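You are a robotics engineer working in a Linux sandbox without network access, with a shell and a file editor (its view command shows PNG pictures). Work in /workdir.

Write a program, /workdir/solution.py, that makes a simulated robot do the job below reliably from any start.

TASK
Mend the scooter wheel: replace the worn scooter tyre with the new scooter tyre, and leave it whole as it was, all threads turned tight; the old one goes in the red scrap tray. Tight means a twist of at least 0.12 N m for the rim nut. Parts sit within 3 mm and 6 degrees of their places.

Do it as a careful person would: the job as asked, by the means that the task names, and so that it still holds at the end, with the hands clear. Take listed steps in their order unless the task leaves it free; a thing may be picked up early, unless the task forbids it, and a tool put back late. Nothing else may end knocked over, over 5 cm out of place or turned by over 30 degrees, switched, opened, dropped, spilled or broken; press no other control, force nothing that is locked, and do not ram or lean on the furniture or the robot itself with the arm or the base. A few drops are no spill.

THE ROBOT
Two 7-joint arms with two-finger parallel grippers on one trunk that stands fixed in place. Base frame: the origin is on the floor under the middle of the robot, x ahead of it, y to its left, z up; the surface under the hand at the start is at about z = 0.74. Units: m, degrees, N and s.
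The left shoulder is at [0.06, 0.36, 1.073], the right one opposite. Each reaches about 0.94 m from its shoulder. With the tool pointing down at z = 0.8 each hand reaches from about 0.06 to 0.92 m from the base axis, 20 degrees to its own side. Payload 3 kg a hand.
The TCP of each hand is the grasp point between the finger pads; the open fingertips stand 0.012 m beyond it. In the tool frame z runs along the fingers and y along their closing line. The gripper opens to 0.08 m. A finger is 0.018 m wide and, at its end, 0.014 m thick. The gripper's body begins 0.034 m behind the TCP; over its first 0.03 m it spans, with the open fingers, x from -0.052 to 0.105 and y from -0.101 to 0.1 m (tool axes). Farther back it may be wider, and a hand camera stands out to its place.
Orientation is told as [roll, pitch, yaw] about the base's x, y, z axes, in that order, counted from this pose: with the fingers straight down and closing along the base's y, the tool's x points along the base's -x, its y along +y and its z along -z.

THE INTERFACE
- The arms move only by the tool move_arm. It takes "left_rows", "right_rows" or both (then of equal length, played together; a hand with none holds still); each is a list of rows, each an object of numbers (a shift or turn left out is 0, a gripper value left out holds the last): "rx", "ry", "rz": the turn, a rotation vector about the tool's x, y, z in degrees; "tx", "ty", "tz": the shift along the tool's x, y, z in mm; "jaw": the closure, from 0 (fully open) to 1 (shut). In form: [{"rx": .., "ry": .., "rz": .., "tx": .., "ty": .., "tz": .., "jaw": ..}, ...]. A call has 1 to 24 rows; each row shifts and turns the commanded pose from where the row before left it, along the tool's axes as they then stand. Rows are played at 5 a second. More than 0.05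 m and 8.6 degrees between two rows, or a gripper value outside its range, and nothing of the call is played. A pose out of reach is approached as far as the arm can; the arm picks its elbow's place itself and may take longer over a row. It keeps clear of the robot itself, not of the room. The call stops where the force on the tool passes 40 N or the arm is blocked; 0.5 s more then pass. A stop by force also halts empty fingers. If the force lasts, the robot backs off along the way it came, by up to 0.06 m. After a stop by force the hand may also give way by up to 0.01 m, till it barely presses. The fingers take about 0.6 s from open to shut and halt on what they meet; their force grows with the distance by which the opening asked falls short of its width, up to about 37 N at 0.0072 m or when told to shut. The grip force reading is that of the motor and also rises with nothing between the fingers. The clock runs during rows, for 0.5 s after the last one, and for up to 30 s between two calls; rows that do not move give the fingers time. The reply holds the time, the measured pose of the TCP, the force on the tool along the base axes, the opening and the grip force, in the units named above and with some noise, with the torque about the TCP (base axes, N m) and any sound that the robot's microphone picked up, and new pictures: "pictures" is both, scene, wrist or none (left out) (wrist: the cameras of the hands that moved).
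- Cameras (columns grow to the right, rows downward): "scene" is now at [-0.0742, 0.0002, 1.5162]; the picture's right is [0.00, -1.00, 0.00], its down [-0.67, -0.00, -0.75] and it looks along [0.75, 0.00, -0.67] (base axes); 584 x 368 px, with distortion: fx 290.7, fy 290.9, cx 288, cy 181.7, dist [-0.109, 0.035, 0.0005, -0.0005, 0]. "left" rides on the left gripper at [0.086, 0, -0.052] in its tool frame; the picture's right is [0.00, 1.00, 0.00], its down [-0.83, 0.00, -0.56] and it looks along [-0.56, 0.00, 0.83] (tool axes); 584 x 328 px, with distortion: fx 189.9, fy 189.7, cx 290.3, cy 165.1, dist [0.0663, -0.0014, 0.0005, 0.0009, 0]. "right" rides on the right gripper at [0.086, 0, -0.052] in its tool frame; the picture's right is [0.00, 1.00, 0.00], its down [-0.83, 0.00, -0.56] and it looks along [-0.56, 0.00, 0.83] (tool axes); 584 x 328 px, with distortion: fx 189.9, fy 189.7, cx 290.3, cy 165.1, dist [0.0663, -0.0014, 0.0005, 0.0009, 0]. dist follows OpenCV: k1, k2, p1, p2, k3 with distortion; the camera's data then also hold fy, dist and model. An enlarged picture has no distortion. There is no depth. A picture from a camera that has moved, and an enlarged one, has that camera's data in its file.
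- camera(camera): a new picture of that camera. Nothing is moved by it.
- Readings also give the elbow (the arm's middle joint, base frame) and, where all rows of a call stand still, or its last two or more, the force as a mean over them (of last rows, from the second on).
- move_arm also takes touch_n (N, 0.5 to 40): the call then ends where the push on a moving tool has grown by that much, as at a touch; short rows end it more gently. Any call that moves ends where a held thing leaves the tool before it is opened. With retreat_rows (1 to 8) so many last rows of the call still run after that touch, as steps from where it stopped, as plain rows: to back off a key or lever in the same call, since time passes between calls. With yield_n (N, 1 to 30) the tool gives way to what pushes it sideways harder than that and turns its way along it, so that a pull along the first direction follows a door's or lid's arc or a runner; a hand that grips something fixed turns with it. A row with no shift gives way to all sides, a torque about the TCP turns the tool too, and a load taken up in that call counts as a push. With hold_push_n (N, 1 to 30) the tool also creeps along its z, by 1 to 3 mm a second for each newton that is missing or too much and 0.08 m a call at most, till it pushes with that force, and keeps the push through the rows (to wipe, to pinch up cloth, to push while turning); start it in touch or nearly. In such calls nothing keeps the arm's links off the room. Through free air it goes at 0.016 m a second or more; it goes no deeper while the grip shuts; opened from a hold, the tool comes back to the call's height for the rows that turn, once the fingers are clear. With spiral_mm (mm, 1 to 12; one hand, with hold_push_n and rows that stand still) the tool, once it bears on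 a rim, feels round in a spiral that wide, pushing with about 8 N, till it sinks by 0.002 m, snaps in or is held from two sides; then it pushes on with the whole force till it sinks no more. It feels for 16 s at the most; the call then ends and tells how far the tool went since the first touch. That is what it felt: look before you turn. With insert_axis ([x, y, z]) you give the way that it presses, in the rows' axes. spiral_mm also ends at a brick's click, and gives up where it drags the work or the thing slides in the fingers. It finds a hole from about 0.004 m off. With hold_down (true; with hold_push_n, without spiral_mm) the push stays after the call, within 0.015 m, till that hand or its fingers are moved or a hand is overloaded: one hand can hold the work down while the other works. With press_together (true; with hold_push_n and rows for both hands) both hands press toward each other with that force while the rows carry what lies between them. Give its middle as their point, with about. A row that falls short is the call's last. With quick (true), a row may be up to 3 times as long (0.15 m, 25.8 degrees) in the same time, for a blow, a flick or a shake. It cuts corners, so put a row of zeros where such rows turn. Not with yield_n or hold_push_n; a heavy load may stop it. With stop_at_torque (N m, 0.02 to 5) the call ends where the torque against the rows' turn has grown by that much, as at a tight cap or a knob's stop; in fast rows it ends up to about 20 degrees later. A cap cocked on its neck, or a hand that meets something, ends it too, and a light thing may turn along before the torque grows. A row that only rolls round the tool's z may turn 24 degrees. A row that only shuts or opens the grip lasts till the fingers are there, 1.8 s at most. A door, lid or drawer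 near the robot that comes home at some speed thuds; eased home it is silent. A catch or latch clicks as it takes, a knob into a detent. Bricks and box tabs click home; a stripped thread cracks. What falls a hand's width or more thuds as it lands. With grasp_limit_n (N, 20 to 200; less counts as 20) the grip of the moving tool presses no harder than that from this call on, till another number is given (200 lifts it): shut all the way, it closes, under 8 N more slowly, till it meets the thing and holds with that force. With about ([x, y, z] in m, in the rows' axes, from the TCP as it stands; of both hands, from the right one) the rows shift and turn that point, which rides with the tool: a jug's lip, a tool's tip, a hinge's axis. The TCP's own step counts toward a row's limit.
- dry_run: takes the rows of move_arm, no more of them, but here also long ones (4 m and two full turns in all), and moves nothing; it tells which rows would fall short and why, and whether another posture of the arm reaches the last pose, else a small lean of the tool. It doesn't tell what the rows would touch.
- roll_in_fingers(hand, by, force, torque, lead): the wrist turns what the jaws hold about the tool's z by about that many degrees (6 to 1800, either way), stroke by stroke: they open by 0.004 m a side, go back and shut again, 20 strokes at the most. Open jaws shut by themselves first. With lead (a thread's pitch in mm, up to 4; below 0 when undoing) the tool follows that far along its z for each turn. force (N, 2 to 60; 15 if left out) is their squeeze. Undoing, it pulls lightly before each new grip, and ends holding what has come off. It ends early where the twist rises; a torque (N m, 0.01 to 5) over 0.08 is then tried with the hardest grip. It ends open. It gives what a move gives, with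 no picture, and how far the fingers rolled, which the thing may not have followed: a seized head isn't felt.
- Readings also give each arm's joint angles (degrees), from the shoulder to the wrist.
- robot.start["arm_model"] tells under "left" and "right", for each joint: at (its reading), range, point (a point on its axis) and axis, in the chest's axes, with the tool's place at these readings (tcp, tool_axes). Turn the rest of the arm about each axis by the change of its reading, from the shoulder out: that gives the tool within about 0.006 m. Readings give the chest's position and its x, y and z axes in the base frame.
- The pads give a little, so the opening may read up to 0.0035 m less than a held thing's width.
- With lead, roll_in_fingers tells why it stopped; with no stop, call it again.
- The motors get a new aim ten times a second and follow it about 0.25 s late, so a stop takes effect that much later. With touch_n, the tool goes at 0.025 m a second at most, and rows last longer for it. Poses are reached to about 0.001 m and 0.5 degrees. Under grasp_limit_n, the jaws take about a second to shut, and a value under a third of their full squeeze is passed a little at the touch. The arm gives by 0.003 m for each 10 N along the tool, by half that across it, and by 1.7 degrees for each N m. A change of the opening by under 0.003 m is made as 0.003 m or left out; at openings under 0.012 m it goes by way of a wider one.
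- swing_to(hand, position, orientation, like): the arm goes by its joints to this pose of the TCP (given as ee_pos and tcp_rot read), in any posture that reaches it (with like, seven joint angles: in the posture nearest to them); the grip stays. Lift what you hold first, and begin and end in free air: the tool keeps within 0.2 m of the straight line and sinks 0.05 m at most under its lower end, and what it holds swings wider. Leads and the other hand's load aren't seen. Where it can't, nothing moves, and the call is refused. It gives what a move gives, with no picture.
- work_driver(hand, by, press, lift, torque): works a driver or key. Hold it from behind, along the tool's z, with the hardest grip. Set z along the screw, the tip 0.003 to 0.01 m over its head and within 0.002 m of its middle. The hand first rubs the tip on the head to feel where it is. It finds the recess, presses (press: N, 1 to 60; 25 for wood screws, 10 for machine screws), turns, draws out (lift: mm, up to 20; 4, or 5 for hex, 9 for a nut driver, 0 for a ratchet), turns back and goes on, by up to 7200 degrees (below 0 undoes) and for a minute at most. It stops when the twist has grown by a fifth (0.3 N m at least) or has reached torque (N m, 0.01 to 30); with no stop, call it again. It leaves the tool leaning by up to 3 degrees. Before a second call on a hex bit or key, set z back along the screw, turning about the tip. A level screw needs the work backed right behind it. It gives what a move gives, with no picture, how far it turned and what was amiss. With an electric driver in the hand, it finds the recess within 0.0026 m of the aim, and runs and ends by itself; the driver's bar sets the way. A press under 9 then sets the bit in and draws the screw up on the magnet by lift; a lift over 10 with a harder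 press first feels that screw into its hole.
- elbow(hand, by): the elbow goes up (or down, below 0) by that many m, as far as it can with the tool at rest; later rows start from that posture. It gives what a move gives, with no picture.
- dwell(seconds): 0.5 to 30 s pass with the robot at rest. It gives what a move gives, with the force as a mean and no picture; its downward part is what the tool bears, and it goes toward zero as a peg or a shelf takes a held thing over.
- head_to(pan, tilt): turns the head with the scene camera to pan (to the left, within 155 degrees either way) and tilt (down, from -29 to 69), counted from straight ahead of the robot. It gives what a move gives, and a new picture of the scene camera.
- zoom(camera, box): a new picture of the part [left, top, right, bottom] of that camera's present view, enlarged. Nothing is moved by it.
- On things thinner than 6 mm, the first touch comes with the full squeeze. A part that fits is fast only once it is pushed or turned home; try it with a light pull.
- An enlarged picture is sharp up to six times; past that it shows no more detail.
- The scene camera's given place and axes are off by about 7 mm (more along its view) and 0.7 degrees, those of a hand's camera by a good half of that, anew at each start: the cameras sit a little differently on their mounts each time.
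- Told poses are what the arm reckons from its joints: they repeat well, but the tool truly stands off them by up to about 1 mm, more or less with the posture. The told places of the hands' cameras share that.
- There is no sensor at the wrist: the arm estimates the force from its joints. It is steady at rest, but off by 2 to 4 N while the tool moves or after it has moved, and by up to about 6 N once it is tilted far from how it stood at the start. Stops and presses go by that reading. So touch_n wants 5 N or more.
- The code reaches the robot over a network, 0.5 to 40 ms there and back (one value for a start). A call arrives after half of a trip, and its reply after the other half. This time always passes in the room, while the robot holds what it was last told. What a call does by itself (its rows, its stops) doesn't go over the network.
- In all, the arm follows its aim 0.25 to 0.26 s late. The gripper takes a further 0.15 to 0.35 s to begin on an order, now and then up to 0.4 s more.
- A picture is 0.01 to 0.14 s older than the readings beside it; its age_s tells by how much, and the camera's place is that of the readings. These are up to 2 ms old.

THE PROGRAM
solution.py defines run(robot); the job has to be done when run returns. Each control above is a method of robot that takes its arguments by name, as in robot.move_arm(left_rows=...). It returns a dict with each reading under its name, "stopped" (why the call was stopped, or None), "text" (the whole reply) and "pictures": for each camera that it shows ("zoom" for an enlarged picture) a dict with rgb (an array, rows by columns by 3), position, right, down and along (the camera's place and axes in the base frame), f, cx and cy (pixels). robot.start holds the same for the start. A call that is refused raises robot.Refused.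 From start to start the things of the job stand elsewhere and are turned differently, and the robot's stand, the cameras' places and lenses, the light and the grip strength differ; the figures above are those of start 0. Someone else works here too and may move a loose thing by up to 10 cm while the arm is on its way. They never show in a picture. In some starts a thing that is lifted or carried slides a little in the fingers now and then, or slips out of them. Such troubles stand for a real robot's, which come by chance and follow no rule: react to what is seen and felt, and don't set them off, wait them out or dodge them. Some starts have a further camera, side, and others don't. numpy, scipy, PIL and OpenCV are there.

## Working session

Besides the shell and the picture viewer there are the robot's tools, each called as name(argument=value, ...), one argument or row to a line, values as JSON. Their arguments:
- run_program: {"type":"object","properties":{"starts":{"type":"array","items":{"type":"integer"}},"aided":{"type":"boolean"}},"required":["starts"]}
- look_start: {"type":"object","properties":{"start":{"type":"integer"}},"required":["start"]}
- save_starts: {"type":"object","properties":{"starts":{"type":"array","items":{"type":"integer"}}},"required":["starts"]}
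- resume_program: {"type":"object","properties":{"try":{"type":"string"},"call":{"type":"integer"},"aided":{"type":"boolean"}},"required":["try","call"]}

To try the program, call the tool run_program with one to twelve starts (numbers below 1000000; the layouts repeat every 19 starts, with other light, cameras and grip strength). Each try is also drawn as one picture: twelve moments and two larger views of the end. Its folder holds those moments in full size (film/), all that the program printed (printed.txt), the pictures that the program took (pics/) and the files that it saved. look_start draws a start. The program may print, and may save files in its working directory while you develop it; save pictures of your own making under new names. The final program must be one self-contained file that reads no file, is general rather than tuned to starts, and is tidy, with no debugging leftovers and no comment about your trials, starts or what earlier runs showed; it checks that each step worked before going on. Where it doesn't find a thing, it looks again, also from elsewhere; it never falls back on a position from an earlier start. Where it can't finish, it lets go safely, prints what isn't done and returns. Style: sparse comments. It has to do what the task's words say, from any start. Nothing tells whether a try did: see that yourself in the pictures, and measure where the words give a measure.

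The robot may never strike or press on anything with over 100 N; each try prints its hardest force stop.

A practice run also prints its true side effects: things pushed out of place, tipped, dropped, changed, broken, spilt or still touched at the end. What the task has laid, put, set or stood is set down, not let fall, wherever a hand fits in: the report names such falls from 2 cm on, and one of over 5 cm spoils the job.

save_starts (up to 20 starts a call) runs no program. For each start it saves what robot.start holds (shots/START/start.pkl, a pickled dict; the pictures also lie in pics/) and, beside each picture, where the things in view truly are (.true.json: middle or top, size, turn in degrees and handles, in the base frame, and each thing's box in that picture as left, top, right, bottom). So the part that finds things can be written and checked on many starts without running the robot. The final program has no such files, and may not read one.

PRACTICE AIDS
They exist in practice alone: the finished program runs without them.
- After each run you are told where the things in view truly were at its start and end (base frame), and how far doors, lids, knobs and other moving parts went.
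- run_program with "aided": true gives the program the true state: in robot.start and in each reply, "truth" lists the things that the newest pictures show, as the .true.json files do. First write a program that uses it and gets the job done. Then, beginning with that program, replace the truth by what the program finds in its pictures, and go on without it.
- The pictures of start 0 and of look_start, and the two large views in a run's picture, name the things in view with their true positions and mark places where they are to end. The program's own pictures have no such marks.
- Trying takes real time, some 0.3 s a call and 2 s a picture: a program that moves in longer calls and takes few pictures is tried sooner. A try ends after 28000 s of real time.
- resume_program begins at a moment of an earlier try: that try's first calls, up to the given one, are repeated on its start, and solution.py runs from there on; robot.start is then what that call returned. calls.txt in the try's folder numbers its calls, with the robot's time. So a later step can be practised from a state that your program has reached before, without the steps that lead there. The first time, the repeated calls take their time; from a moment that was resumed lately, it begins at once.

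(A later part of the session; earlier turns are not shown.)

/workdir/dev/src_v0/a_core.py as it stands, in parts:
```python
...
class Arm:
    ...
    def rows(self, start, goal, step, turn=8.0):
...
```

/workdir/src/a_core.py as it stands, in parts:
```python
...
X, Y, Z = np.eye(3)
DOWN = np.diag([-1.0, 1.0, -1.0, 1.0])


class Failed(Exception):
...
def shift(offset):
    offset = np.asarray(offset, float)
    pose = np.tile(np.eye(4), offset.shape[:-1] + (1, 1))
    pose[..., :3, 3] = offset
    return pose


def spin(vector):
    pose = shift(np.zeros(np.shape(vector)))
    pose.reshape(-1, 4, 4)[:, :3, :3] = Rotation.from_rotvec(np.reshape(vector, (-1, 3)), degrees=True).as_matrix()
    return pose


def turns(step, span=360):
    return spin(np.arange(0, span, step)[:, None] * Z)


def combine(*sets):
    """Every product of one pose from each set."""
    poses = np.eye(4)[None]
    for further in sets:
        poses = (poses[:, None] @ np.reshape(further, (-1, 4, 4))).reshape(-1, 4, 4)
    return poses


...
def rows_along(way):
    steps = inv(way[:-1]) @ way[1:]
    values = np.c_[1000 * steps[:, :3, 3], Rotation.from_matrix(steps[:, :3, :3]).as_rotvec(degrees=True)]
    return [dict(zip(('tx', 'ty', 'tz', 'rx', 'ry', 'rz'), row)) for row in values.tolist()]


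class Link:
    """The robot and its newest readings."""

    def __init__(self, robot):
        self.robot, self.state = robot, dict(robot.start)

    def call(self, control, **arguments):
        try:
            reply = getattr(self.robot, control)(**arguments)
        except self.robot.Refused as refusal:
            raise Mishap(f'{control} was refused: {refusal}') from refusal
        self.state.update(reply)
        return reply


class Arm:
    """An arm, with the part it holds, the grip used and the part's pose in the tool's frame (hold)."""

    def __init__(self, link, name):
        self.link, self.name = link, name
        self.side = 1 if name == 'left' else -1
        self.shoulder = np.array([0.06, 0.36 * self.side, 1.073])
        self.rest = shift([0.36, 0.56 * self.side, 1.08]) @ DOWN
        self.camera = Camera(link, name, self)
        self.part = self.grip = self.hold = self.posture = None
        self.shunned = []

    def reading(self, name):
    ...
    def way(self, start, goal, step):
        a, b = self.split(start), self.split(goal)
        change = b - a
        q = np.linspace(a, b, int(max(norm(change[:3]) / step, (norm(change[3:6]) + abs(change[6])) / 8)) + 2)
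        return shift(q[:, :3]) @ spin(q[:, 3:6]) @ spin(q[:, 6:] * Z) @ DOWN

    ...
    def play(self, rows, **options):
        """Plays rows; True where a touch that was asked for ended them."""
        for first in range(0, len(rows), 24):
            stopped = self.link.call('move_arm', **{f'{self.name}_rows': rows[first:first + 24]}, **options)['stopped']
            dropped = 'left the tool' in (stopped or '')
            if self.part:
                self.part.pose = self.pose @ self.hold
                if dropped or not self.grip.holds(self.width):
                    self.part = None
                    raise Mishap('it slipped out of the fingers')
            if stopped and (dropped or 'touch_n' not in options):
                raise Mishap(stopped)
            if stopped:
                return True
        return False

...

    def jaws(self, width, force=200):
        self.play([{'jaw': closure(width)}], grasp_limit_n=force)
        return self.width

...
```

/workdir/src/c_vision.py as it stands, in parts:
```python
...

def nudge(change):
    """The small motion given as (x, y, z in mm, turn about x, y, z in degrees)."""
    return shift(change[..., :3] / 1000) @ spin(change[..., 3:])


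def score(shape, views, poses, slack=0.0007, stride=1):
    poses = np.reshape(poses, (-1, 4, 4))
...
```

```bash
cd /workdir && cat dev/x1.py; cat dev/lib.py dev/show.py; ls runs/016_start38 | head -80; sed -n 1,200p runs/016_start38/log.txt | cut -c1-200
```

```text
def run(robot):
    link=Link(robot); a=Arm(link,'right'); DEV['link']=link
    def show(t): print(t,_arm(a),a.reading('tcp_rot'),a.reading('wrist_torque'),a.reading('joint angles'))
    show('start'); a.jaws(0,30); show('shut')
    for k in range(14):
        try: a.play([{'rz':3.0}])
        except Mishap as e: print(e); break
        show(k)
        if norm(a.reading('force'))>20: break
    a.camera.look(a.pose[:3,3]-0.012*Z,0.04); Camera(link,'scene').look(a.pose[:3,3]-0.012*Z,0.06)
import sys,time,glob,pickle; sys.path.insert(0,'/workdir/dev')
from show import load,mont
for f in sorted(glob.glob('/workdir/src/*.py')): exec(compile(open(f).read(),f,'exec'))
np.set_printoptions(precision=2, suppress=True, linewidth=200)
def mk(f,mount=np.eye(4)):
    p=load(f); v=View(p,p['mount'] if 'mount' in p else mount[p['cam']] if isinstance(mount,dict) else mount); v.pic=p
    if 'pose' in p:
        for s in (-1,1):
            P=finger_sections(p['width'],s)
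            for q in zip(P,P[1:]): v.cover(apply(p['pose'],np.vstack(q)))
    return v
def draw(v,items,edges=False):
    im=v.rgb.copy()
    if edges: im[v.distance.min(0)==0]=(0,255,0)
    im[cv2.morphologyEx(v.covered,cv2.MORPH_GRADIENT,np.ones((2,2)))>0]=(0,255,255)
    for sh,pose in items:
        local=inv(v.pose)@pose; P,D,s=sh.edges(inv(local)[:3,3])
        for u in v.pixels(apply(local,P))[s]:
            if abs(u).max()<3000: cv2.circle(im,tuple(int(round(a*8)) for a in u),9,(255,0,255),-1,cv2.LINE_AA,3)
    return im
def tru(p,name,at=None):
    c=[t for t in p['truth'] or [] if t['name']==name]
    return min(c,key=lambda t:norm(np.array(t['centre'])-at)) if at is not None and c else (c+[None])[0]
import sys,pickle,cv2,glob,numpy as np
def load(f):
    p=pickle.load(open(f,'rb'))
    if p['rgb'].ndim<3: p['rgb']=cv2.imdecode(p['rgb'],1)
    p['file']=f; return p
def mont(ims,cols,out='/tmp/a.png',sc=1.0,labels=None):
    ims=[cv2.resize(i,None,fx=sc,fy=sc,interpolation=cv2.INTER_AREA if sc<1 else cv2.INTER_CUBIC) for i in ims]
    h=max(i.shape[0] for i in ims); w=max(i.shape[1] for i in ims); M=np.zeros((h*((len(ims)+cols-1)//cols),w*cols,3),np.uint8)
    for k,i in enumerate(ims):
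        if i.ndim==2: i=np.dstack([i]*3)
        i=np.ascontiguousarray(i)
        if labels: cv2.putText(i,labels[k],(3,12),0,0.4,(255,255,0),1)
        M[k//cols*h:k//cols*h+i.shape[0],k%cols*w:k%cols*w+i.shape[1]]=i
    cv2.imwrite(out,M[...,::-1])
if __name__=='__main__':
    fs=sys.argv[3:]; mont([load(f)['rgb'] for f in fs],int(sys.argv[1]),sc=float(sys.argv[2]),labels=[f[-34:-4] for f in fs])
001_overviews.pkl
002_calibrate_hand.pkl
003_calibrate_hand.pkl
004_calibrate_hand.pkl
005_calibrate_hand.pkl
006_calibrate_hand.pkl
007_calibrate_hand.pkl
008_survey.pkl
009_overviews.pkl
010_overviews.pkl
011_confirm.pkl
012_check_hold.pkl
013_confirm.pkl
014_find_nuts.pkl
015_find_nuts.pkl
016_confirm.pkl
017_check_hold.pkl
018_confirm.pkl
019_confirm.pkl
020_check_hold.pkl
021_confirm.pkl
022_confirm.pkl
023_check_hold.pkl
024_confirm.pkl
025_confirm.pkl
026_check_hold.pkl
027_confirm.pkl
028_confirm.pkl
029_check_hold.pkl
030_confirm.pkl
031_confirm.pkl
032_check_tray.pkl
033_check_hold.pkl
034_confirm.pkl
035_confirm.pkl
036_check_hold.pkl
037_confirm.pkl
038_confirm.pkl
039_find.pkl
040_examine.pkl
041_examine.pkl
042_confirm.pkl
043_check_hold.pkl
044_confirm.pkl
045_confirm.pkl
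046_check_hold.pkl
047_confirm.pkl
048_confirm.pkl
049_confirm.pkl
050_confirm.pkl
051_check_hold.pkl
052_confirm.pkl
053_confirm.pkl
054_confirm.pkl
055_confirm.pkl
056_check_hold.pkl
057_confirm.pkl
058_confirm.pkl
059_confirm.pkl
060_confirm.pkl
061_check_hold.pkl
062_confirm.pkl
063_confirm.pkl
064_confirm.pkl
065_confirm.pkl
066_confirm.pkl
067_confirm.pkl
068_confirm.pkl
069_confirm.pkl
070_confirm.pkl
071_confirm.pkl
072_confirm.pkl
073_confirm.pkl
074_check_hold.pkl
075_confirm.pkl
calls.txt
film
film.png
log.txt
pics
    [6] spot wheel [0.8] [0.7556 0.0187 0.83  ] 
    [20] calibrate_hand [0.76, 0.83, 0.78, 0.85, 0.8] [0.7397 0.0294 0.74  ] 
    [34] calibrate_hand [0.8, 0.8] [0.7397 0.0294 0.74  ] 
    [40] spot scrap tray [0.83] [ 0.8021 -0.3     0.74  ] 
    [40] map_table [-0.19 -0.61  0.  ] [0.49 0.62 0.  ] 
    [40] spot new tyre [0.85] [0.7446 0.353  0.74  ] 
done: find the wheel, the new tyre and the tray
    [40] choose wheel trim left lean 0 usual True tilt 0 spare 0.051 
    [47] confirm #11 wheel trim [0.81] [0.74   0.0293 0.83  ] err [-0.  -0.7  0. ] tilt 0/0 
    [52] grasp l [0.7402 0.0295 0.8722] lean 0 twist 71 w 0.0329 F [-1.   0.7  0.6] 
       [54] call 32 pick ['heard: pop']  [0.7404, 0.0295, 0.8926]
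    [62] check_hold #12 [0.77, 0.76] change 0.6 hold [ 0.4 -0.2 -0.3] err [ 0.6 -1.   0.5] tilt 0/0 
       [65] call 37 set_down  : the force on the tool changed by as much as was asked; the comman [0.6703, 0.5296, 0.7826]
    [65] set_down off [0.2 0.1 0.4] l [0.6703 0.5296 0.7826] lean 0 twist 30 w 0.0329 F [0.4 1.1 2. ] 
    [68] confirm #13 wheel trim [0.81] [0.6699 0.5294 0.74  ] err [-0.1 -0.6  0. ] tilt 0/0 
done: take off the wheel trim
    [76] find_nuts [0.59] yaw 0.4 
    [79] confirm #16 rim nut 1 [0.81] [0.7616 0.0534 0.8226] err [-2.4 -0.6 -2.4] tilt 0/0 
    [141] grasp l [0.7631 0.0539 0.8567] lean 0 twist -111 w 0.0145 F [-0.2 -0.2  1.2] 
    [148] check_hold #17 [0.9, 0.93] change 0.9 hold [ 0.7 -0.1 -0.6] err [-0.4  0.   0.4] tilt 0/0 
       [151] call 65 set_down  : the force on the tool changed by as much as was asked; the comman [0.7702, 0.2086, 0.7642]
    [151] set_down off [ 0.  -0.3  0.3] l [0.7702 0.2086 0.7642] lean 0 twist -3 w 0.0145 F [-0.1  1.1  0.6] 
    [154] confirm #18 rim nut 1 [0.84] [0.7697 0.2086 0.74  ] err [-0.3 -0.4  0. ] tilt 0/0 
    [159] confirm #19 rim nut 2 [0.86] [0.7136 0.0053 0.8229] err [-2.4 -0.7 -2.1] tilt 0/0 
    [219] grasp l [0.7159 0.0053 0.8556] lean 0 twist -106 w 0.0145 F [-0.2  1.4  3. ] 
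    [227] check_hold #20 [0.89, 0.89] change 1.4 hold [-0.1 -0.  -1.4] err [-0.5 -0.9  0.3] tilt 0/0 
       [230] call 89 set_down  : the force on the tool changed by as much as was asked; the comman [0.8199, 0.2295, 0.7634]
    [230] set_down off [0.3 0.1 0.3] l [0.8199 0.2295 0.7634] lean 0 twist -5 w 0.0145 F [-0.7  0.9  1.5] 
    [233] confirm #21 rim nut 2 [0.85] [0.8201 0.2291 0.74  ] err [ 0.1 -0.9  0. ] tilt 0/0 
    [238] confirm #22 rim nut 3 [0.79] [0.7617 0.0053 0.8226] err [-2.3 -0.7 -2.4] tilt 0/0 
    [298] grasp l [0.7639 0.0064 0.8558] lean 0 twist -108 w 0.0145 F [-1.6  0.5 -0.6] 
    [306] check_hold #23 [0.84, 0.84] change 1.3 hold [ 0.   0.2 -1.3] err [-0.3 -0.3  0.6] tilt 0/0 
       [309] call 113 set_down  : the force on the tool changed by as much as was asked; the comman [0.7295, 0.1791, 0.7638]
    [309] set_down off [-0.  -0.2  0.6] l [0.7295 0.1791 0.7638] lean 0 twist 0 w 0.0145 F [1.  0.4 1.5] 
    [312] confirm #24 rim nut 3 [0.83] [0.7305 0.179  0.74  ] err [ 0.5 -1.   0. ] tilt 0/0 
    [316] confirm #25 rim nut 4 [0.85] [0.7154 0.0535 0.8235] err [-0.6 -0.5 -0.5] tilt 0/0 
    [376] grasp l [0.7155 0.0537 0.8554] lean 0 twist -110 w 0.0145 F [ 1.  -0.5  0. ] 
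    [383] check_hold #26 [0.95, 0.93] change 0.7 hold [ 0.6  0.  -0.4] err [-0.5  0.2 -0.2] tilt 0/1 
       [386] call 137 set_down  : the force on the tool changed by as much as was asked; the comman [0.6308, -0.1508, 0.7643]
    [386] set_down off [0.8 0.4 0.2] l [ 0.6308 -0.1508  0.7643] lean 0 twist 27 w 0.0145 F [-0.4  0.6  2.8] 
    [389] confirm #27 rim nut 4 [0.88] [ 0.6304 -0.1507  0.74  ] err [-0.6 -0.7  0. ] tilt 0/0 
done: take off the rim nuts
    [389] choose outer rim half left lean 0 usual True tilt 0 spare 0.051 
    [392] confirm #28 outer rim half [0.72] [0.7396 0.0292 0.808 ] err [-0.4 -0.8  0. ] tilt 0/0 
    [397] grasp l [0.7394 0.0292 0.8378] lean 0 twist -19 w 0.0297 F [0.4 0.5 1.9] 
    [404] check_hold #29 [0.72, 0.75] change 0.3 hold [ 0.2  0.1 -0.2] err [-0.1 -0.6  0.6] tilt 0/1 
       [408] call 151 set_down  : the force on the tool changed by as much as was asked; the comman [0.6295, 0.1993, 0.7709]
    [408] set_down off [-0.2  0.1  0.6] l [0.6295 0.1993 0.7709] lean 0 twist -29 w 0.0297 F [ 0.1  0.1 -0.2] 
    [411] confirm #30 outer rim half [0.84] [0.6295 0.1994 0.74  ] err [-0.5 -0.6  0. ] tilt 0/0 
done: take off the outer rim half
    [411] choose worn tyre right lean 20 usual True tilt 20 spare 0.072 
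    [427] confirm #31 worn tyre [0.76] [0.741  0.0293 0.77  ] err [ 1.  -0.7  0. ] tilt 0/0 
    [436] grasp r [0.741  0.0293 0.8222] lean 20 twist 99 w 0.0743 F [-1.6 -2.5 -0.7] 
    [445] check_tray [0.58] 0.0010 
    [445] check_hold #33 [0.64, 0.65] change 0.6 hold [-0.2  0.3  0.4] err [ 0.6 -1.7  0.8] tilt 0/0 
    [451] insert off [0.2 0.7 0.3] r [ 0.8025 -0.2993  0.7963] lean 20 twist 64 w 0.0743 F [-2.5 -3.2  2.8] 
    [454] confirm #34 worn tyre [0.92] [ 0.8028 -0.2987  0.7439] err [ 0.8 -0.7 -0.1] tilt 0/0 
done: put the worn tyre in the scrap tray
    [454] choose new tyre left lean 20 usual True tilt 20 spare 0.044 
    [462] confirm #35 new tyre [0.94] [0.7456 0.3537 0.74  ] err [-0.4 -0.3  0. ] tilt 0/0 
    [471] grasp l [0.7455 0.3538 0.7921] lean 20 twist 40 w 0.0741 F [-2.8 -1.8 -0.6] 
    [481] check_hold #36 [0.55, 0.61] change 0.4 hold [-0.  -0.2  0.4] err [-0.2 -0.7 -0.3] tilt 0/0 
    [486] insert off [0.6 0.3 0.2] l [0.7405 0.0295 0.822 ] lean 20 twist -103 w 0.0741 F [-0.2  2.4  6.2] 
    [490] confirm #37 new tyre [0.82] [0.7407 0.0293 0.7701] err [-0.4 -0.7  0.1] tilt 0/0 
done: fit the new tyre
    [490] choose outer rim half left lean 0 usual True tilt 0 spare 0.207 
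    [495] confirm #38 outer rim half [0.84] [0.6294 0.1994 0.74  ] err [-0.6 -0.6  0. ] tilt 0/0 
    [500] grasp l [0.6289 0.1992 0.7708] lean 0 twist -29 w 0.0297 F [-0.1  0.9  3.3] 
       [503] call 197 visit  : the held thing left the tool; the commanded pose is now the measu [0.6393, 0.1845, 0.9004]
outer rim half: it slipped out of the fingers
    [507] hunt #39 n1 at [0.6397 0.1994 0.752 ] -> 0.89 [0.5962 0.1989 0.7541] tilt 1 
    [513] hunt #41 n2 at [0.5962 0.1989 0.7541] -> 0.85 [0.5962 0.1992 0.7542] tilt 0 
outer rim half: found at [0.596 0.199 0.754], tilted by 0 degrees
    [513] find err [ 0.2 -0.9  0. ] tilt 0/0 cpu 4
    [513] choose outer rim half left lean 0 usual True tilt 0 spare 0.238 
    [516] confirm #42 outer rim half [0.76] [0.5967 0.1993 0.74  ] err [ 0.7 -0.7  0. ] tilt 0/0 
    [521] grasp l [0.5963 0.1991 0.7697] lean 0 twist 61 w 0.0297 F [-1.2 -1.4  1.2] 
    [527] check_hold #43 [0.71, 0.71] change 1.0 hold [-0.1  0.  -1. ] err [-0.3 -0.9 -0.3] tilt 0/0 
       [534] call 216 insert  ): the force on the tool changed by as much as was asked; the comma [0.7398, 0.0301, 0.8372]
    [534] insert off [ 0.2  0.7 -0.3] l [0.7398 0.0301 0.8372] lean 0 twist 71 w 0.0297 F [-1.6  0.7 -0.8] 
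    [536] confirm #44 outer rim half [0.67] [0.7398 0.0299 0.8075] err [-0.  -0.1 -0.5] tilt 1/0 
done: fit the outer rim half
    [536] choose rim nut 1 left lean 0 usual True tilt 0 spare 0.074 
    [540] confirm #45 rim nut 1 [0.84] [0.7697 0.2086 0.74  ] err [-0.3 -0.4  0. ] tilt 0/0 
    [545] grasp l [0.7695 0.209  0.7641] lean 0 twist -3 w 0.0145 F [ 1.   1.  -1.1] 
    [549] check_hold #46 [0.96, 0.96] change 0.8 hold [-0.1  0.3 -0.7] err [-0.  -0.1  0.6] tilt 0/0 
       [553] call 230 insert  : the force on the tool changed by as much as was asked; the comman [0.7638, 0.0535, 0.8564]
    [553] insert off [ 0.7 -0.   0.6] l [0.7638 0.0535 0.8564] lean 0 twist 9 w 0.0145 F [-1.5  0.7  1.7] 
    [556] confirm #47 rim nut 1 [0.81] [0.7648 0.0521 0.8315] err [ 0.6 -1.6 -0.5] tilt 2/0 
    [560] confirm #48 rim nut 1 [0.83] [0.764  0.0528 0.8322] err [-0.1 -0.9  0.2] tilt 2/0 
    [631] turn_to_stop False after 240 w 0.0145 Tz -0.25 
    [657] turn_to_stop False after 240 w 0.0145 Tz -0.22 
    [680] turn_to_stop True after 179 w 0.0154 Tz -0.05 
    [684] confirm #49 rim nut 1 [0.82] [0.7641 0.0537 0.8242] err [ 0.1 -0.3  0.2] tilt 0/0 
    [684] choose rim nut 2 left lean 0 usual True tilt 0 spare 0.029 
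    [686] confirm #50 rim nut 2 [0.86] [0.8198 0.229  0.74  ] err [-0.2 -1.   0. ] tilt 0/0 
    [690] grasp l [0.8198 0.2289 0.7645] lean 0 twist -65 w 0.0145 F [ 0.4 -0.1  2. ] 
    [696] check_hold #51 [0.89, 0.91] change 0.3 hold [0.3 0.2 0.1] err [ 0.2 -0.9 -0.1] tilt 0/0 
    [700] insert off [0.1 0.6 0.5] l [0.7156 0.0056 0.8571] lean 0 twist -47 w 0.0145 F [-1.3  1.3  7.2] 
    [703] confirm #52 rim nut 2 [0.88] [0.7153 0.0045 0.8329] err [-0.5 -1.1  0.9] tilt 3/0 
    [709] confirm #53 rim nut 2 [0.89] [0.7157 0.0057 0.8315] err [-0.   0.1 -0.5] tilt 3/0 
    [781] turn_to_stop False after 240 w 0.0145 Tz -0.28 
    [808] turn_to_stop False after 240 w 0.0145 Tz -0.13 
    [830] turn_to_stop True after 156 w 0.0161 Tz -0.06 
    [833] confirm #54 rim nut 2 [0.86] [0.7158 0.006  0.8245] err [-0.2 -0.   0.5] tilt 0/0 
    [833] choose rim nut 3 left lean 0 usual True tilt 0 spare 0.104 
    [836] confirm #55 rim nut 3 [0.86] [0.7301 0.1791 0.74  ] err [ 0.1 -0.9  0. ] tilt 0/0 
    [840] grasp l [0.731  0.1801 0.7657] lean 0 twist 1 w 0.0145 F [0.1 0.8 0.6] 
    [845] check_hold #56 [0.92, 0.92] change 0.6 hold [-0.1  0.1  0.6] err [-0.7 -0.6  0.5] tilt 0/0 
       [849] call 420 insert  : the force on the tool changed by as much as was asked; the comman [0.7637, 0.0054, 0.858]
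    [849] insert off [-0.  -0.1  0.9] l [0.7637 0.0054 0.858 ] lean 0 twist 12 w 0.0145 F [1.2 0.  2.1] 
    [852] confirm #57 rim nut 3 [0.87] [0.7644 0.0046 0.8323] err [ 0.2 -1.   0.3] tilt 2/0 
    [855] confirm #58 rim nut 3 [0.82] [0.7637 0.0045 0.8329] err [-0.5 -1.1  0.9] tilt 2/0 
    [928] turn_to_stop False after 240 w 0.0145 Tz -0.12 
    [954] turn_to_stop False after 240 w 0.0145 Tz -0.11 
    [978] turn_to_stop True after 192 w 0.0159 Tz -0.11 
    [981] confirm #59 rim nut 3 [0.84] [0.7639 0.006  0.8242] err [-0.1  0.   1.2] tilt 0/0 
    [981] choose rim nut 4 left lean 0 usual True tilt 0 spare 0.034 
    [984] confirm #60 rim nut 4 [0.85] [ 0.6306 -0.1506  0.74  ] err [-0.4 -0.6  0. ] tilt 0/0 
    [989] grasp l [ 0.6306 -0.1509  0.7646] lean 0 twist -33 w 0.0145 F [ 0.3 -2.   2.1] 
    [994] check_hold #61 [0.89, 0.89] change 0.6 hold [ 0.1  0.4 -0.4] err [ 0.2 -0.3  0.5] tilt 0/1 
    [998] insert off [0.3 0.  0.2] l [0.7154 0.0534 0.8563] lean 0 twist -50 w 0.0145 F [-1.5  1.2  6.7] 
    [1001] confirm #62 rim nut 4 [0.82] [0.7154 0.0525 0.8318] err [-0.3 -1.1 -0.2] tilt 3/0 
    [1006] confirm #63 rim nut 4 [0.83] [0.7154 0.0534 0.8309] err [-0.3 -0.2 -1.1] tilt 3/0 
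    [1071] turn_to_stop False after 240 w 0.0145 Tz -0.1 
    [1096] turn_to_stop False after 240 w 0.0145 Tz -0.02 
    [1115] turn_to_stop True after 144 w 0.0161 Tz -0.05 
    [1118] confirm #64 rim nut 4 [0.84] [0.7157 0.054  0.8244] err [-0.3  0.   0.4] tilt 0/0 
    [1122] confirm #65 rim nut 1 [0.92] [0.7632 0.053  0.8236] err [-0.8 -1.  -0.4] tilt 0/0 
    [1131] turn_to_stop True after 12 w 0.0156 Tz 0.19 
    [1134] confirm #66 rim nut 1 [0.87] [0.7636 0.0531 0.8238] err [-0.4 -0.9 -0.2] tilt 0/0 
    [1135] confirm #67 rim nut 2 [0.93] [0.7151 0.0053 0.8237] err [-0.9 -0.7 -0.3] tilt 0/0 
    [1143] turn_to_stop True after 12 w 0.0154 Tz 0.06 
    [1146] confirm #68 rim nut 2 [0.93] [0.7155 0.0054 0.8241] err [-0.5 -0.6  0.1] tilt 0/0 
    [1148] confirm #69 rim nut 3 [0.87] [0.7635 0.0053 0.8233] err [-0.5 -0.7  0.3] tilt 0/0 
    [1156] turn_to_stop True after 12 w 0.0156 Tz 0.07 
    [1159] confirm #70 rim nut 3 [0.85] [0.7634 0.0053 0.8236] err [-0.6 -0.7  0.6] tilt 0/0 
    [1160] confirm #71 rim nut 4 [0.91] [0.7155 0.0536 0.8237] err [-0.5 -0.4 -0.3] tilt 0/0 
    [1168] turn_to_stop True after 12 w 0.0154 Tz 0.09 
    [1171] confirm #72 rim nut 4 [0.89] [0.7156 0.0533 0.8239] err [-0.4 -0.7 -0.1] tilt 0/0 
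done: fit and tighten the rim nuts
    [1171] choose wheel trim left lean 0 usual True tilt 0 spare 0.168 
    [1175] confirm #73 wheel trim [0.79] [0.6697 0.5295 0.74  ] err [-0.3 -0.5  0. ] tilt 0/0 
    [1180] grasp l [0.6703 0.5298 0.7825] lean 0 twist 59 w 0.0329 F [ 1.3 -1.3  1.8] 
    [1189] check_hold #74 [0.74, 0.75] change 0.4 hold [ 0.2 -0.1 -0.3] err [-0.2 -0.3 -0.3] tilt 0/0 
       [1194] call 658 insert  ): the force on the tool changed by as much as was asked; the comma [0.7406, 0.0295, 0.8739]
    [1197] insert off [0.7 0.  1.3] l [0.7405 0.0294 0.8735] lean 0 twist 71 w 0.0329 F [-5.7  2.2 21.1] 
    [1200] confirm #75 wheel trim [0.84] [0.7395 0.029  0.8308] err [-0.5 -0.9 -0.2] tilt 0/0 
done: press on the wheel trim
```

```bash
cd /workdir && grep -ho "'heard:[^']*'" runs/*/log.txt | sort | uniq -c; grep -rho "heard: .*" runs/*/printed.txt runs/*/log.txt 2>/dev/null | cut -c1-30 | sed 's/\].*//' | sort | uniq -c | sort -rn | head; sed -n 28,40p runs/016_start38/calls.txt | cut -c1-250; grep -n -B2 -A12 "slipped" runs/016_start44/log.txt | cut -c1-180 | head -80
```

```text
     34 'heard: pop'
      5 'heard: snap'
      1 'heard: thud'
     35 heard: pop'
     12 heard: pop
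      5 heard: snap'
      2 heard: thud
      1 heard: thud'
28 48.4 s move_arm
29 49.5 s move_arm
30 50.8 s move_arm
31 52.4 s move_arm
32 54.3 s move_arm
33 59.7 s move_arm
34 61.6 s move_arm
35 61.6 s zoom
36 63.4 s move_arm
37 65.4 s move_arm
38 66.5 s move_arm
39 68.2 s move_arm
40 68.2 s zoom
31-    [295] grasp l [0.7636 0.056  0.8553] lean 0 twist -111 w 0.0145 F [1.2 0.7 1.1] 
32-       [300] call 110 visit  : the held thing left the tool; the commanded pose is now the measu [0.7434, 0.1351, 0.8905]
33:rim nut 3: it slipped out of the fingers
34-    [304] hunt #23 n1 at [0.7497 0.1298 0.836 ] -> 0.60 [0.7498 0.1031 0.8528] tilt 90 
35-    [309] hunt #25 n2 at [0.7498 0.1031 0.8528] -> 0.46 [0.7512 0.0995 0.8506] tilt 84 
36-    [312] hunt #26 n1 at [0.7397 0.1498 0.752 ] -> 0.58 [0.7573 0.1242 0.8394] tilt 86 
37-    [317] hunt #28 n2 at [0.7573 0.1242 0.8394] -> 0.41 [0.7529 0.097  0.8459] tilt 102 
38-    [319] hunt #29 n1 at [0.7397 0.1198 0.8   ] -> 0.55 [0.7519 0.0946 0.8435] tilt 119 
39-    [325] hunt #31 n2 at [0.7519 0.0946 0.8435] -> 0.49 [0.7557 0.0954 0.8422] tilt 111 
40-    [328] hunt #32 n1 at [0.7697 0.1498 0.764 ] -> 0.42 [0.7743 0.2365 0.7445] tilt 94 
41-    [336] hunt #34 n2 at [0.7743 0.2365 0.7445] -> 0.36 [0.7888 0.2711 0.7555] tilt 78 
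42-    [340] hunt #35 n1 at [0.6997 0.1398 0.764 ] -> 0.00  
43-    [342] hunt #36 n1 at [0.7397 0.0898 0.812 ] -> 0.60 [0.7532 0.0944 0.8405] tilt 111 
44-    [347] hunt #38 n2 at [0.7532 0.0944 0.8405] -> 0.47 [0.7504 0.0948 0.8433] tilt 68 
45-    [350] hunt #39 n1 at [0.7797 0.0998 0.8   ] -> 0.55 [0.7524 0.0727 0.8061] tilt 167 
--
110-    [622] grasp l [0.7804 0.2601 0.7644] lean 0 twist -8 w 0.0145 F [-0.3  1.1 -1. ] 
111-       [623] call 286 pick  : the held thing left the tool; the commanded pose is now the measu [0.7803, 0.2602, 0.7745]
112:rim nut 1: it slipped out of the fingers
113-    [627] hunt #76 n1 at [0.7897 0.2598 0.752 ] -> 0.76 [0.7793 0.2632 0.755 ] tilt 5 
114-    [632] hunt #78 n2 at [0.7793 0.2632 0.755 ] -> 0.82 [0.7805 0.2614 0.7515] tilt 0 
115-rim nut 1: found at [0.781 0.261 0.751], tilted by 0 degrees
116-    [632] find err [-0.4  0.3  0. ] tilt 0/0 
117-    [632] choose rim nut 1 left lean 0 usual True tilt 0 spare 0.072 
118-    [635] confirm #79 rim nut 1 [0.9] [0.7811 0.2612 0.74  ] err [0.1 0.2 0. ] tilt 0/0 
119-    [640] grasp l [0.7816 0.2605 0.7643] lean 1 twist -7 w 0.0145 F [0.3 1.1 0.8] 
120-    [644] check_hold #80 [0.94, 0.94] change 1.1 hold [ 1.1 -0.2 -0.2] err [ 0.1 -0.3 -0.2] tilt 0/1 
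121-    [648] insert off [-0.1  0.1  0.4] l [0.7642 0.1033 0.8567] lean 0 twist 5 w 0.0145 F [1.  0.6 4.2] 
122-    [651] confirm #81 rim nut 1 [0.9] [0.7637 0.104  0.8328] err [-0.3  0.   0.8] tilt 0/0 
123-    [656] confirm #82 rim nut 1 [0.92] [0.7639 0.1034 0.8328] err [-0.2 -0.5  0.8] tilt 0/0 
124-    [727] turn_to_stop False after 240 w 0.0146 Tz 0.1 
```

```bash
cd /workdir && grep -h -B2 "slipped" runs/016_start*/log.txt | cut -c1-200; grep -h "found at" runs/016_start*/log.txt
```

```text
    [500] grasp l [0.6289 0.1992 0.7708] lean 0 twist -29 w 0.0297 F [-0.1  0.9  3.3] 
       [503] call 197 visit  : the held thing left the tool; the commanded pose is now the measu [0.6393, 0.1845, 0.9004]
outer rim half: it slipped out of the fingers
--
    [297] grasp l [0.7641 0.0058 0.8567] lean 0 twist -110 w 0.0144 F [-2.5 -2.6  1. ] 
       [300] call 109 pick  : the held thing left the tool; the commanded pose is now the measu [0.7638, 0.006, 0.8687]
rim nut 3: it slipped out of the fingers
--
    [562] grasp l [0.6803 0.4801 0.7708] lean 0 twist -56 w 0.0294 F [-3.8 -0.8  0.4] 
       [564] call 223 pick  : the held thing left the tool; the commanded pose is now the measu [0.6806, 0.4801, 0.7805]
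outer rim half: it slipped out of the fingers
--
    [140] grasp r [ 0.7648 -0.0468  0.8558] lean 0 twist -129 w 0.0143 F [-0.1 -0.5  1.5] 
       [146] call 62 visit  ): the held thing left the tool; the commanded pose is now the meas [0.7088, -0.1549, 0.9]
rim nut 1: it slipped out of the fingers
--
    [295] grasp l [0.7636 0.056  0.8553] lean 0 twist -111 w 0.0145 F [1.2 0.7 1.1] 
       [300] call 110 visit  : the held thing left the tool; the commanded pose is now the measu [0.7434, 0.1351, 0.8905]
rim nut 3: it slipped out of the fingers
--
    [622] grasp l [0.7804 0.2601 0.7644] lean 0 twist -8 w 0.0145 F [-0.3  1.1 -1. ] 
       [623] call 286 pick  : the held thing left the tool; the commanded pose is now the measu [0.7803, 0.2602, 0.7745]
rim nut 1: it slipped out of the fingers
outer rim half: found at [0.596 0.199 0.754], tilted by 0 degrees
rim nut 4: found at [0.716 0.104 0.843], tilted by 0 degrees
rim nut 3: found at [0.764 0.006 0.844], tilted by 0 degrees
outer rim half: found at [0.679 0.481 0.754], tilted by 0 degrees
rim nut 1: found at [ 0.725 -0.122  0.834], tilted by 0 degrees
rim nut 3: found at [0.759 0.091 0.846], tilted by 101 degrees
rim nut 3: found at [0.755 0.096 0.843], tilted by 51 degrees
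rim nut 1: found at [0.781 0.261 0.751], tilted by 0 degrees
rim nut 1: found at [0.764 0.005 0.837], tilted by 0 degrees
rim nut 4: found at [ 0.716 -0.055  0.84 ], tilted by 109 degrees
rim nut 4: found at [ 0.716 -0.045  0.835], tilted by 0 degrees
```

```bash
cd /workdir && cp -r src /tmp/src_016 && python3 - <<'EOF'
import re
def sub(f,a,b,n=1):
    s=open(f).read(); assert s.count(a)==n,(f,a,s.count(a)); open(f,'w').write(s.replace(a,b))
A='src/a_core.py'; D='src/d_bench.py'; E='src/e_motion.py'; F='src/f_handling.py'; G='src/g_job.py'; C='src/c_vision.py'
sub(C,'''def nudge(change):
    """The small motion given as (x, y, z in mm, turn about x, y, z in degrees)."""
    return shift(change[..., :3] / 1000) @ spin(change[..., 3:])


''','')
sub(A,'''def turns(step, span=360):''','''def nudge(change):
    """The small motion given as (x, y, z in mm, turn about x, y, z in degrees)."""
    return shift(change[..., :3] / 1000) @ spin(change[..., 3:])


def turns(step, span=360):''')
sub(A,'''DOWN = np.diag([-1.0, 1.0, -1.0, 1.0])
''','''DOWN = np.diag([-1.0, 1.0, -1.0, 1.0])
ROW = ('tx', 'ty', 'tz', 'rx', 'ry', 'rz')
''')
sub(A,"dict(zip(('tx', 'ty', 'tz', 'rx', 'ry', 'rz'), row))","dict(zip(ROW, row))")
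sub(A,'''    """The robot and its newest readings."""

    def __init__(self, robot):
        self.robot, self.state = robot, dict(robot.start)
''','''    """The robot, its newest readings and the last sound that it heard."""

    def __init__(self, robot):
        self.robot, self.state, self.sound = robot, dict(robot.start), ''
''')
sub(A,'''        self.state.update(reply)
''','''        self.state.update(reply)
        self.sound = next((text for text in reply['text'].splitlines() if text.startswith('heard')), self.sound)
''')
sub(A,'''    """An arm, with the part it holds, the grip used and the part's pose in the tool's frame (hold)."""''',
'''    """An arm with its commanded pose (aim), the part it holds, the grip, and the part's pose in the tool (hold)."""''')
sub(A,'''        self.shunned = []
''','''        self.aim, self.shunned = self.pose, []
''')
sub(A,'''            stopped = self.link.call('move_arm', **{f'{self.name}_rows': rows[first:first + 24]}, **options)['stopped']
''','''            batch = rows[first:first + 24]
            stopped = self.link.call('move_arm', **{f'{self.name}_rows': batch}, **options)['stopped']
            self.aim = combine(self.aim, *nudge(np.array([[row.get(key, 0) for key in ROW] for row in batch])))[0]
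            if stopped:
                self.aim = self.pose
''')
sub(A,'''    def jaws(self, width, force=200):''','''    def steer(self, goal):
        """Sets the aim itself on the goal, so that the tool's lag behind it is not carried along."""
        self.play(rows_along(self.way(self.aim, goal, 0.004)))

    def jaws(self, width, force=200):''')
EOF
grep -n "swing_to" -A2 src/*.py
```

```text
src/e_motion.py:64:                    arm.link.call('swing_to', hand=arm.name, position=arm.rest[:3, 3].tolist(),
src/e_motion.py-65-                                  orientation=[0, 0, 0], like=arm.posture.tolist())
src/e_motion.py-66-
```

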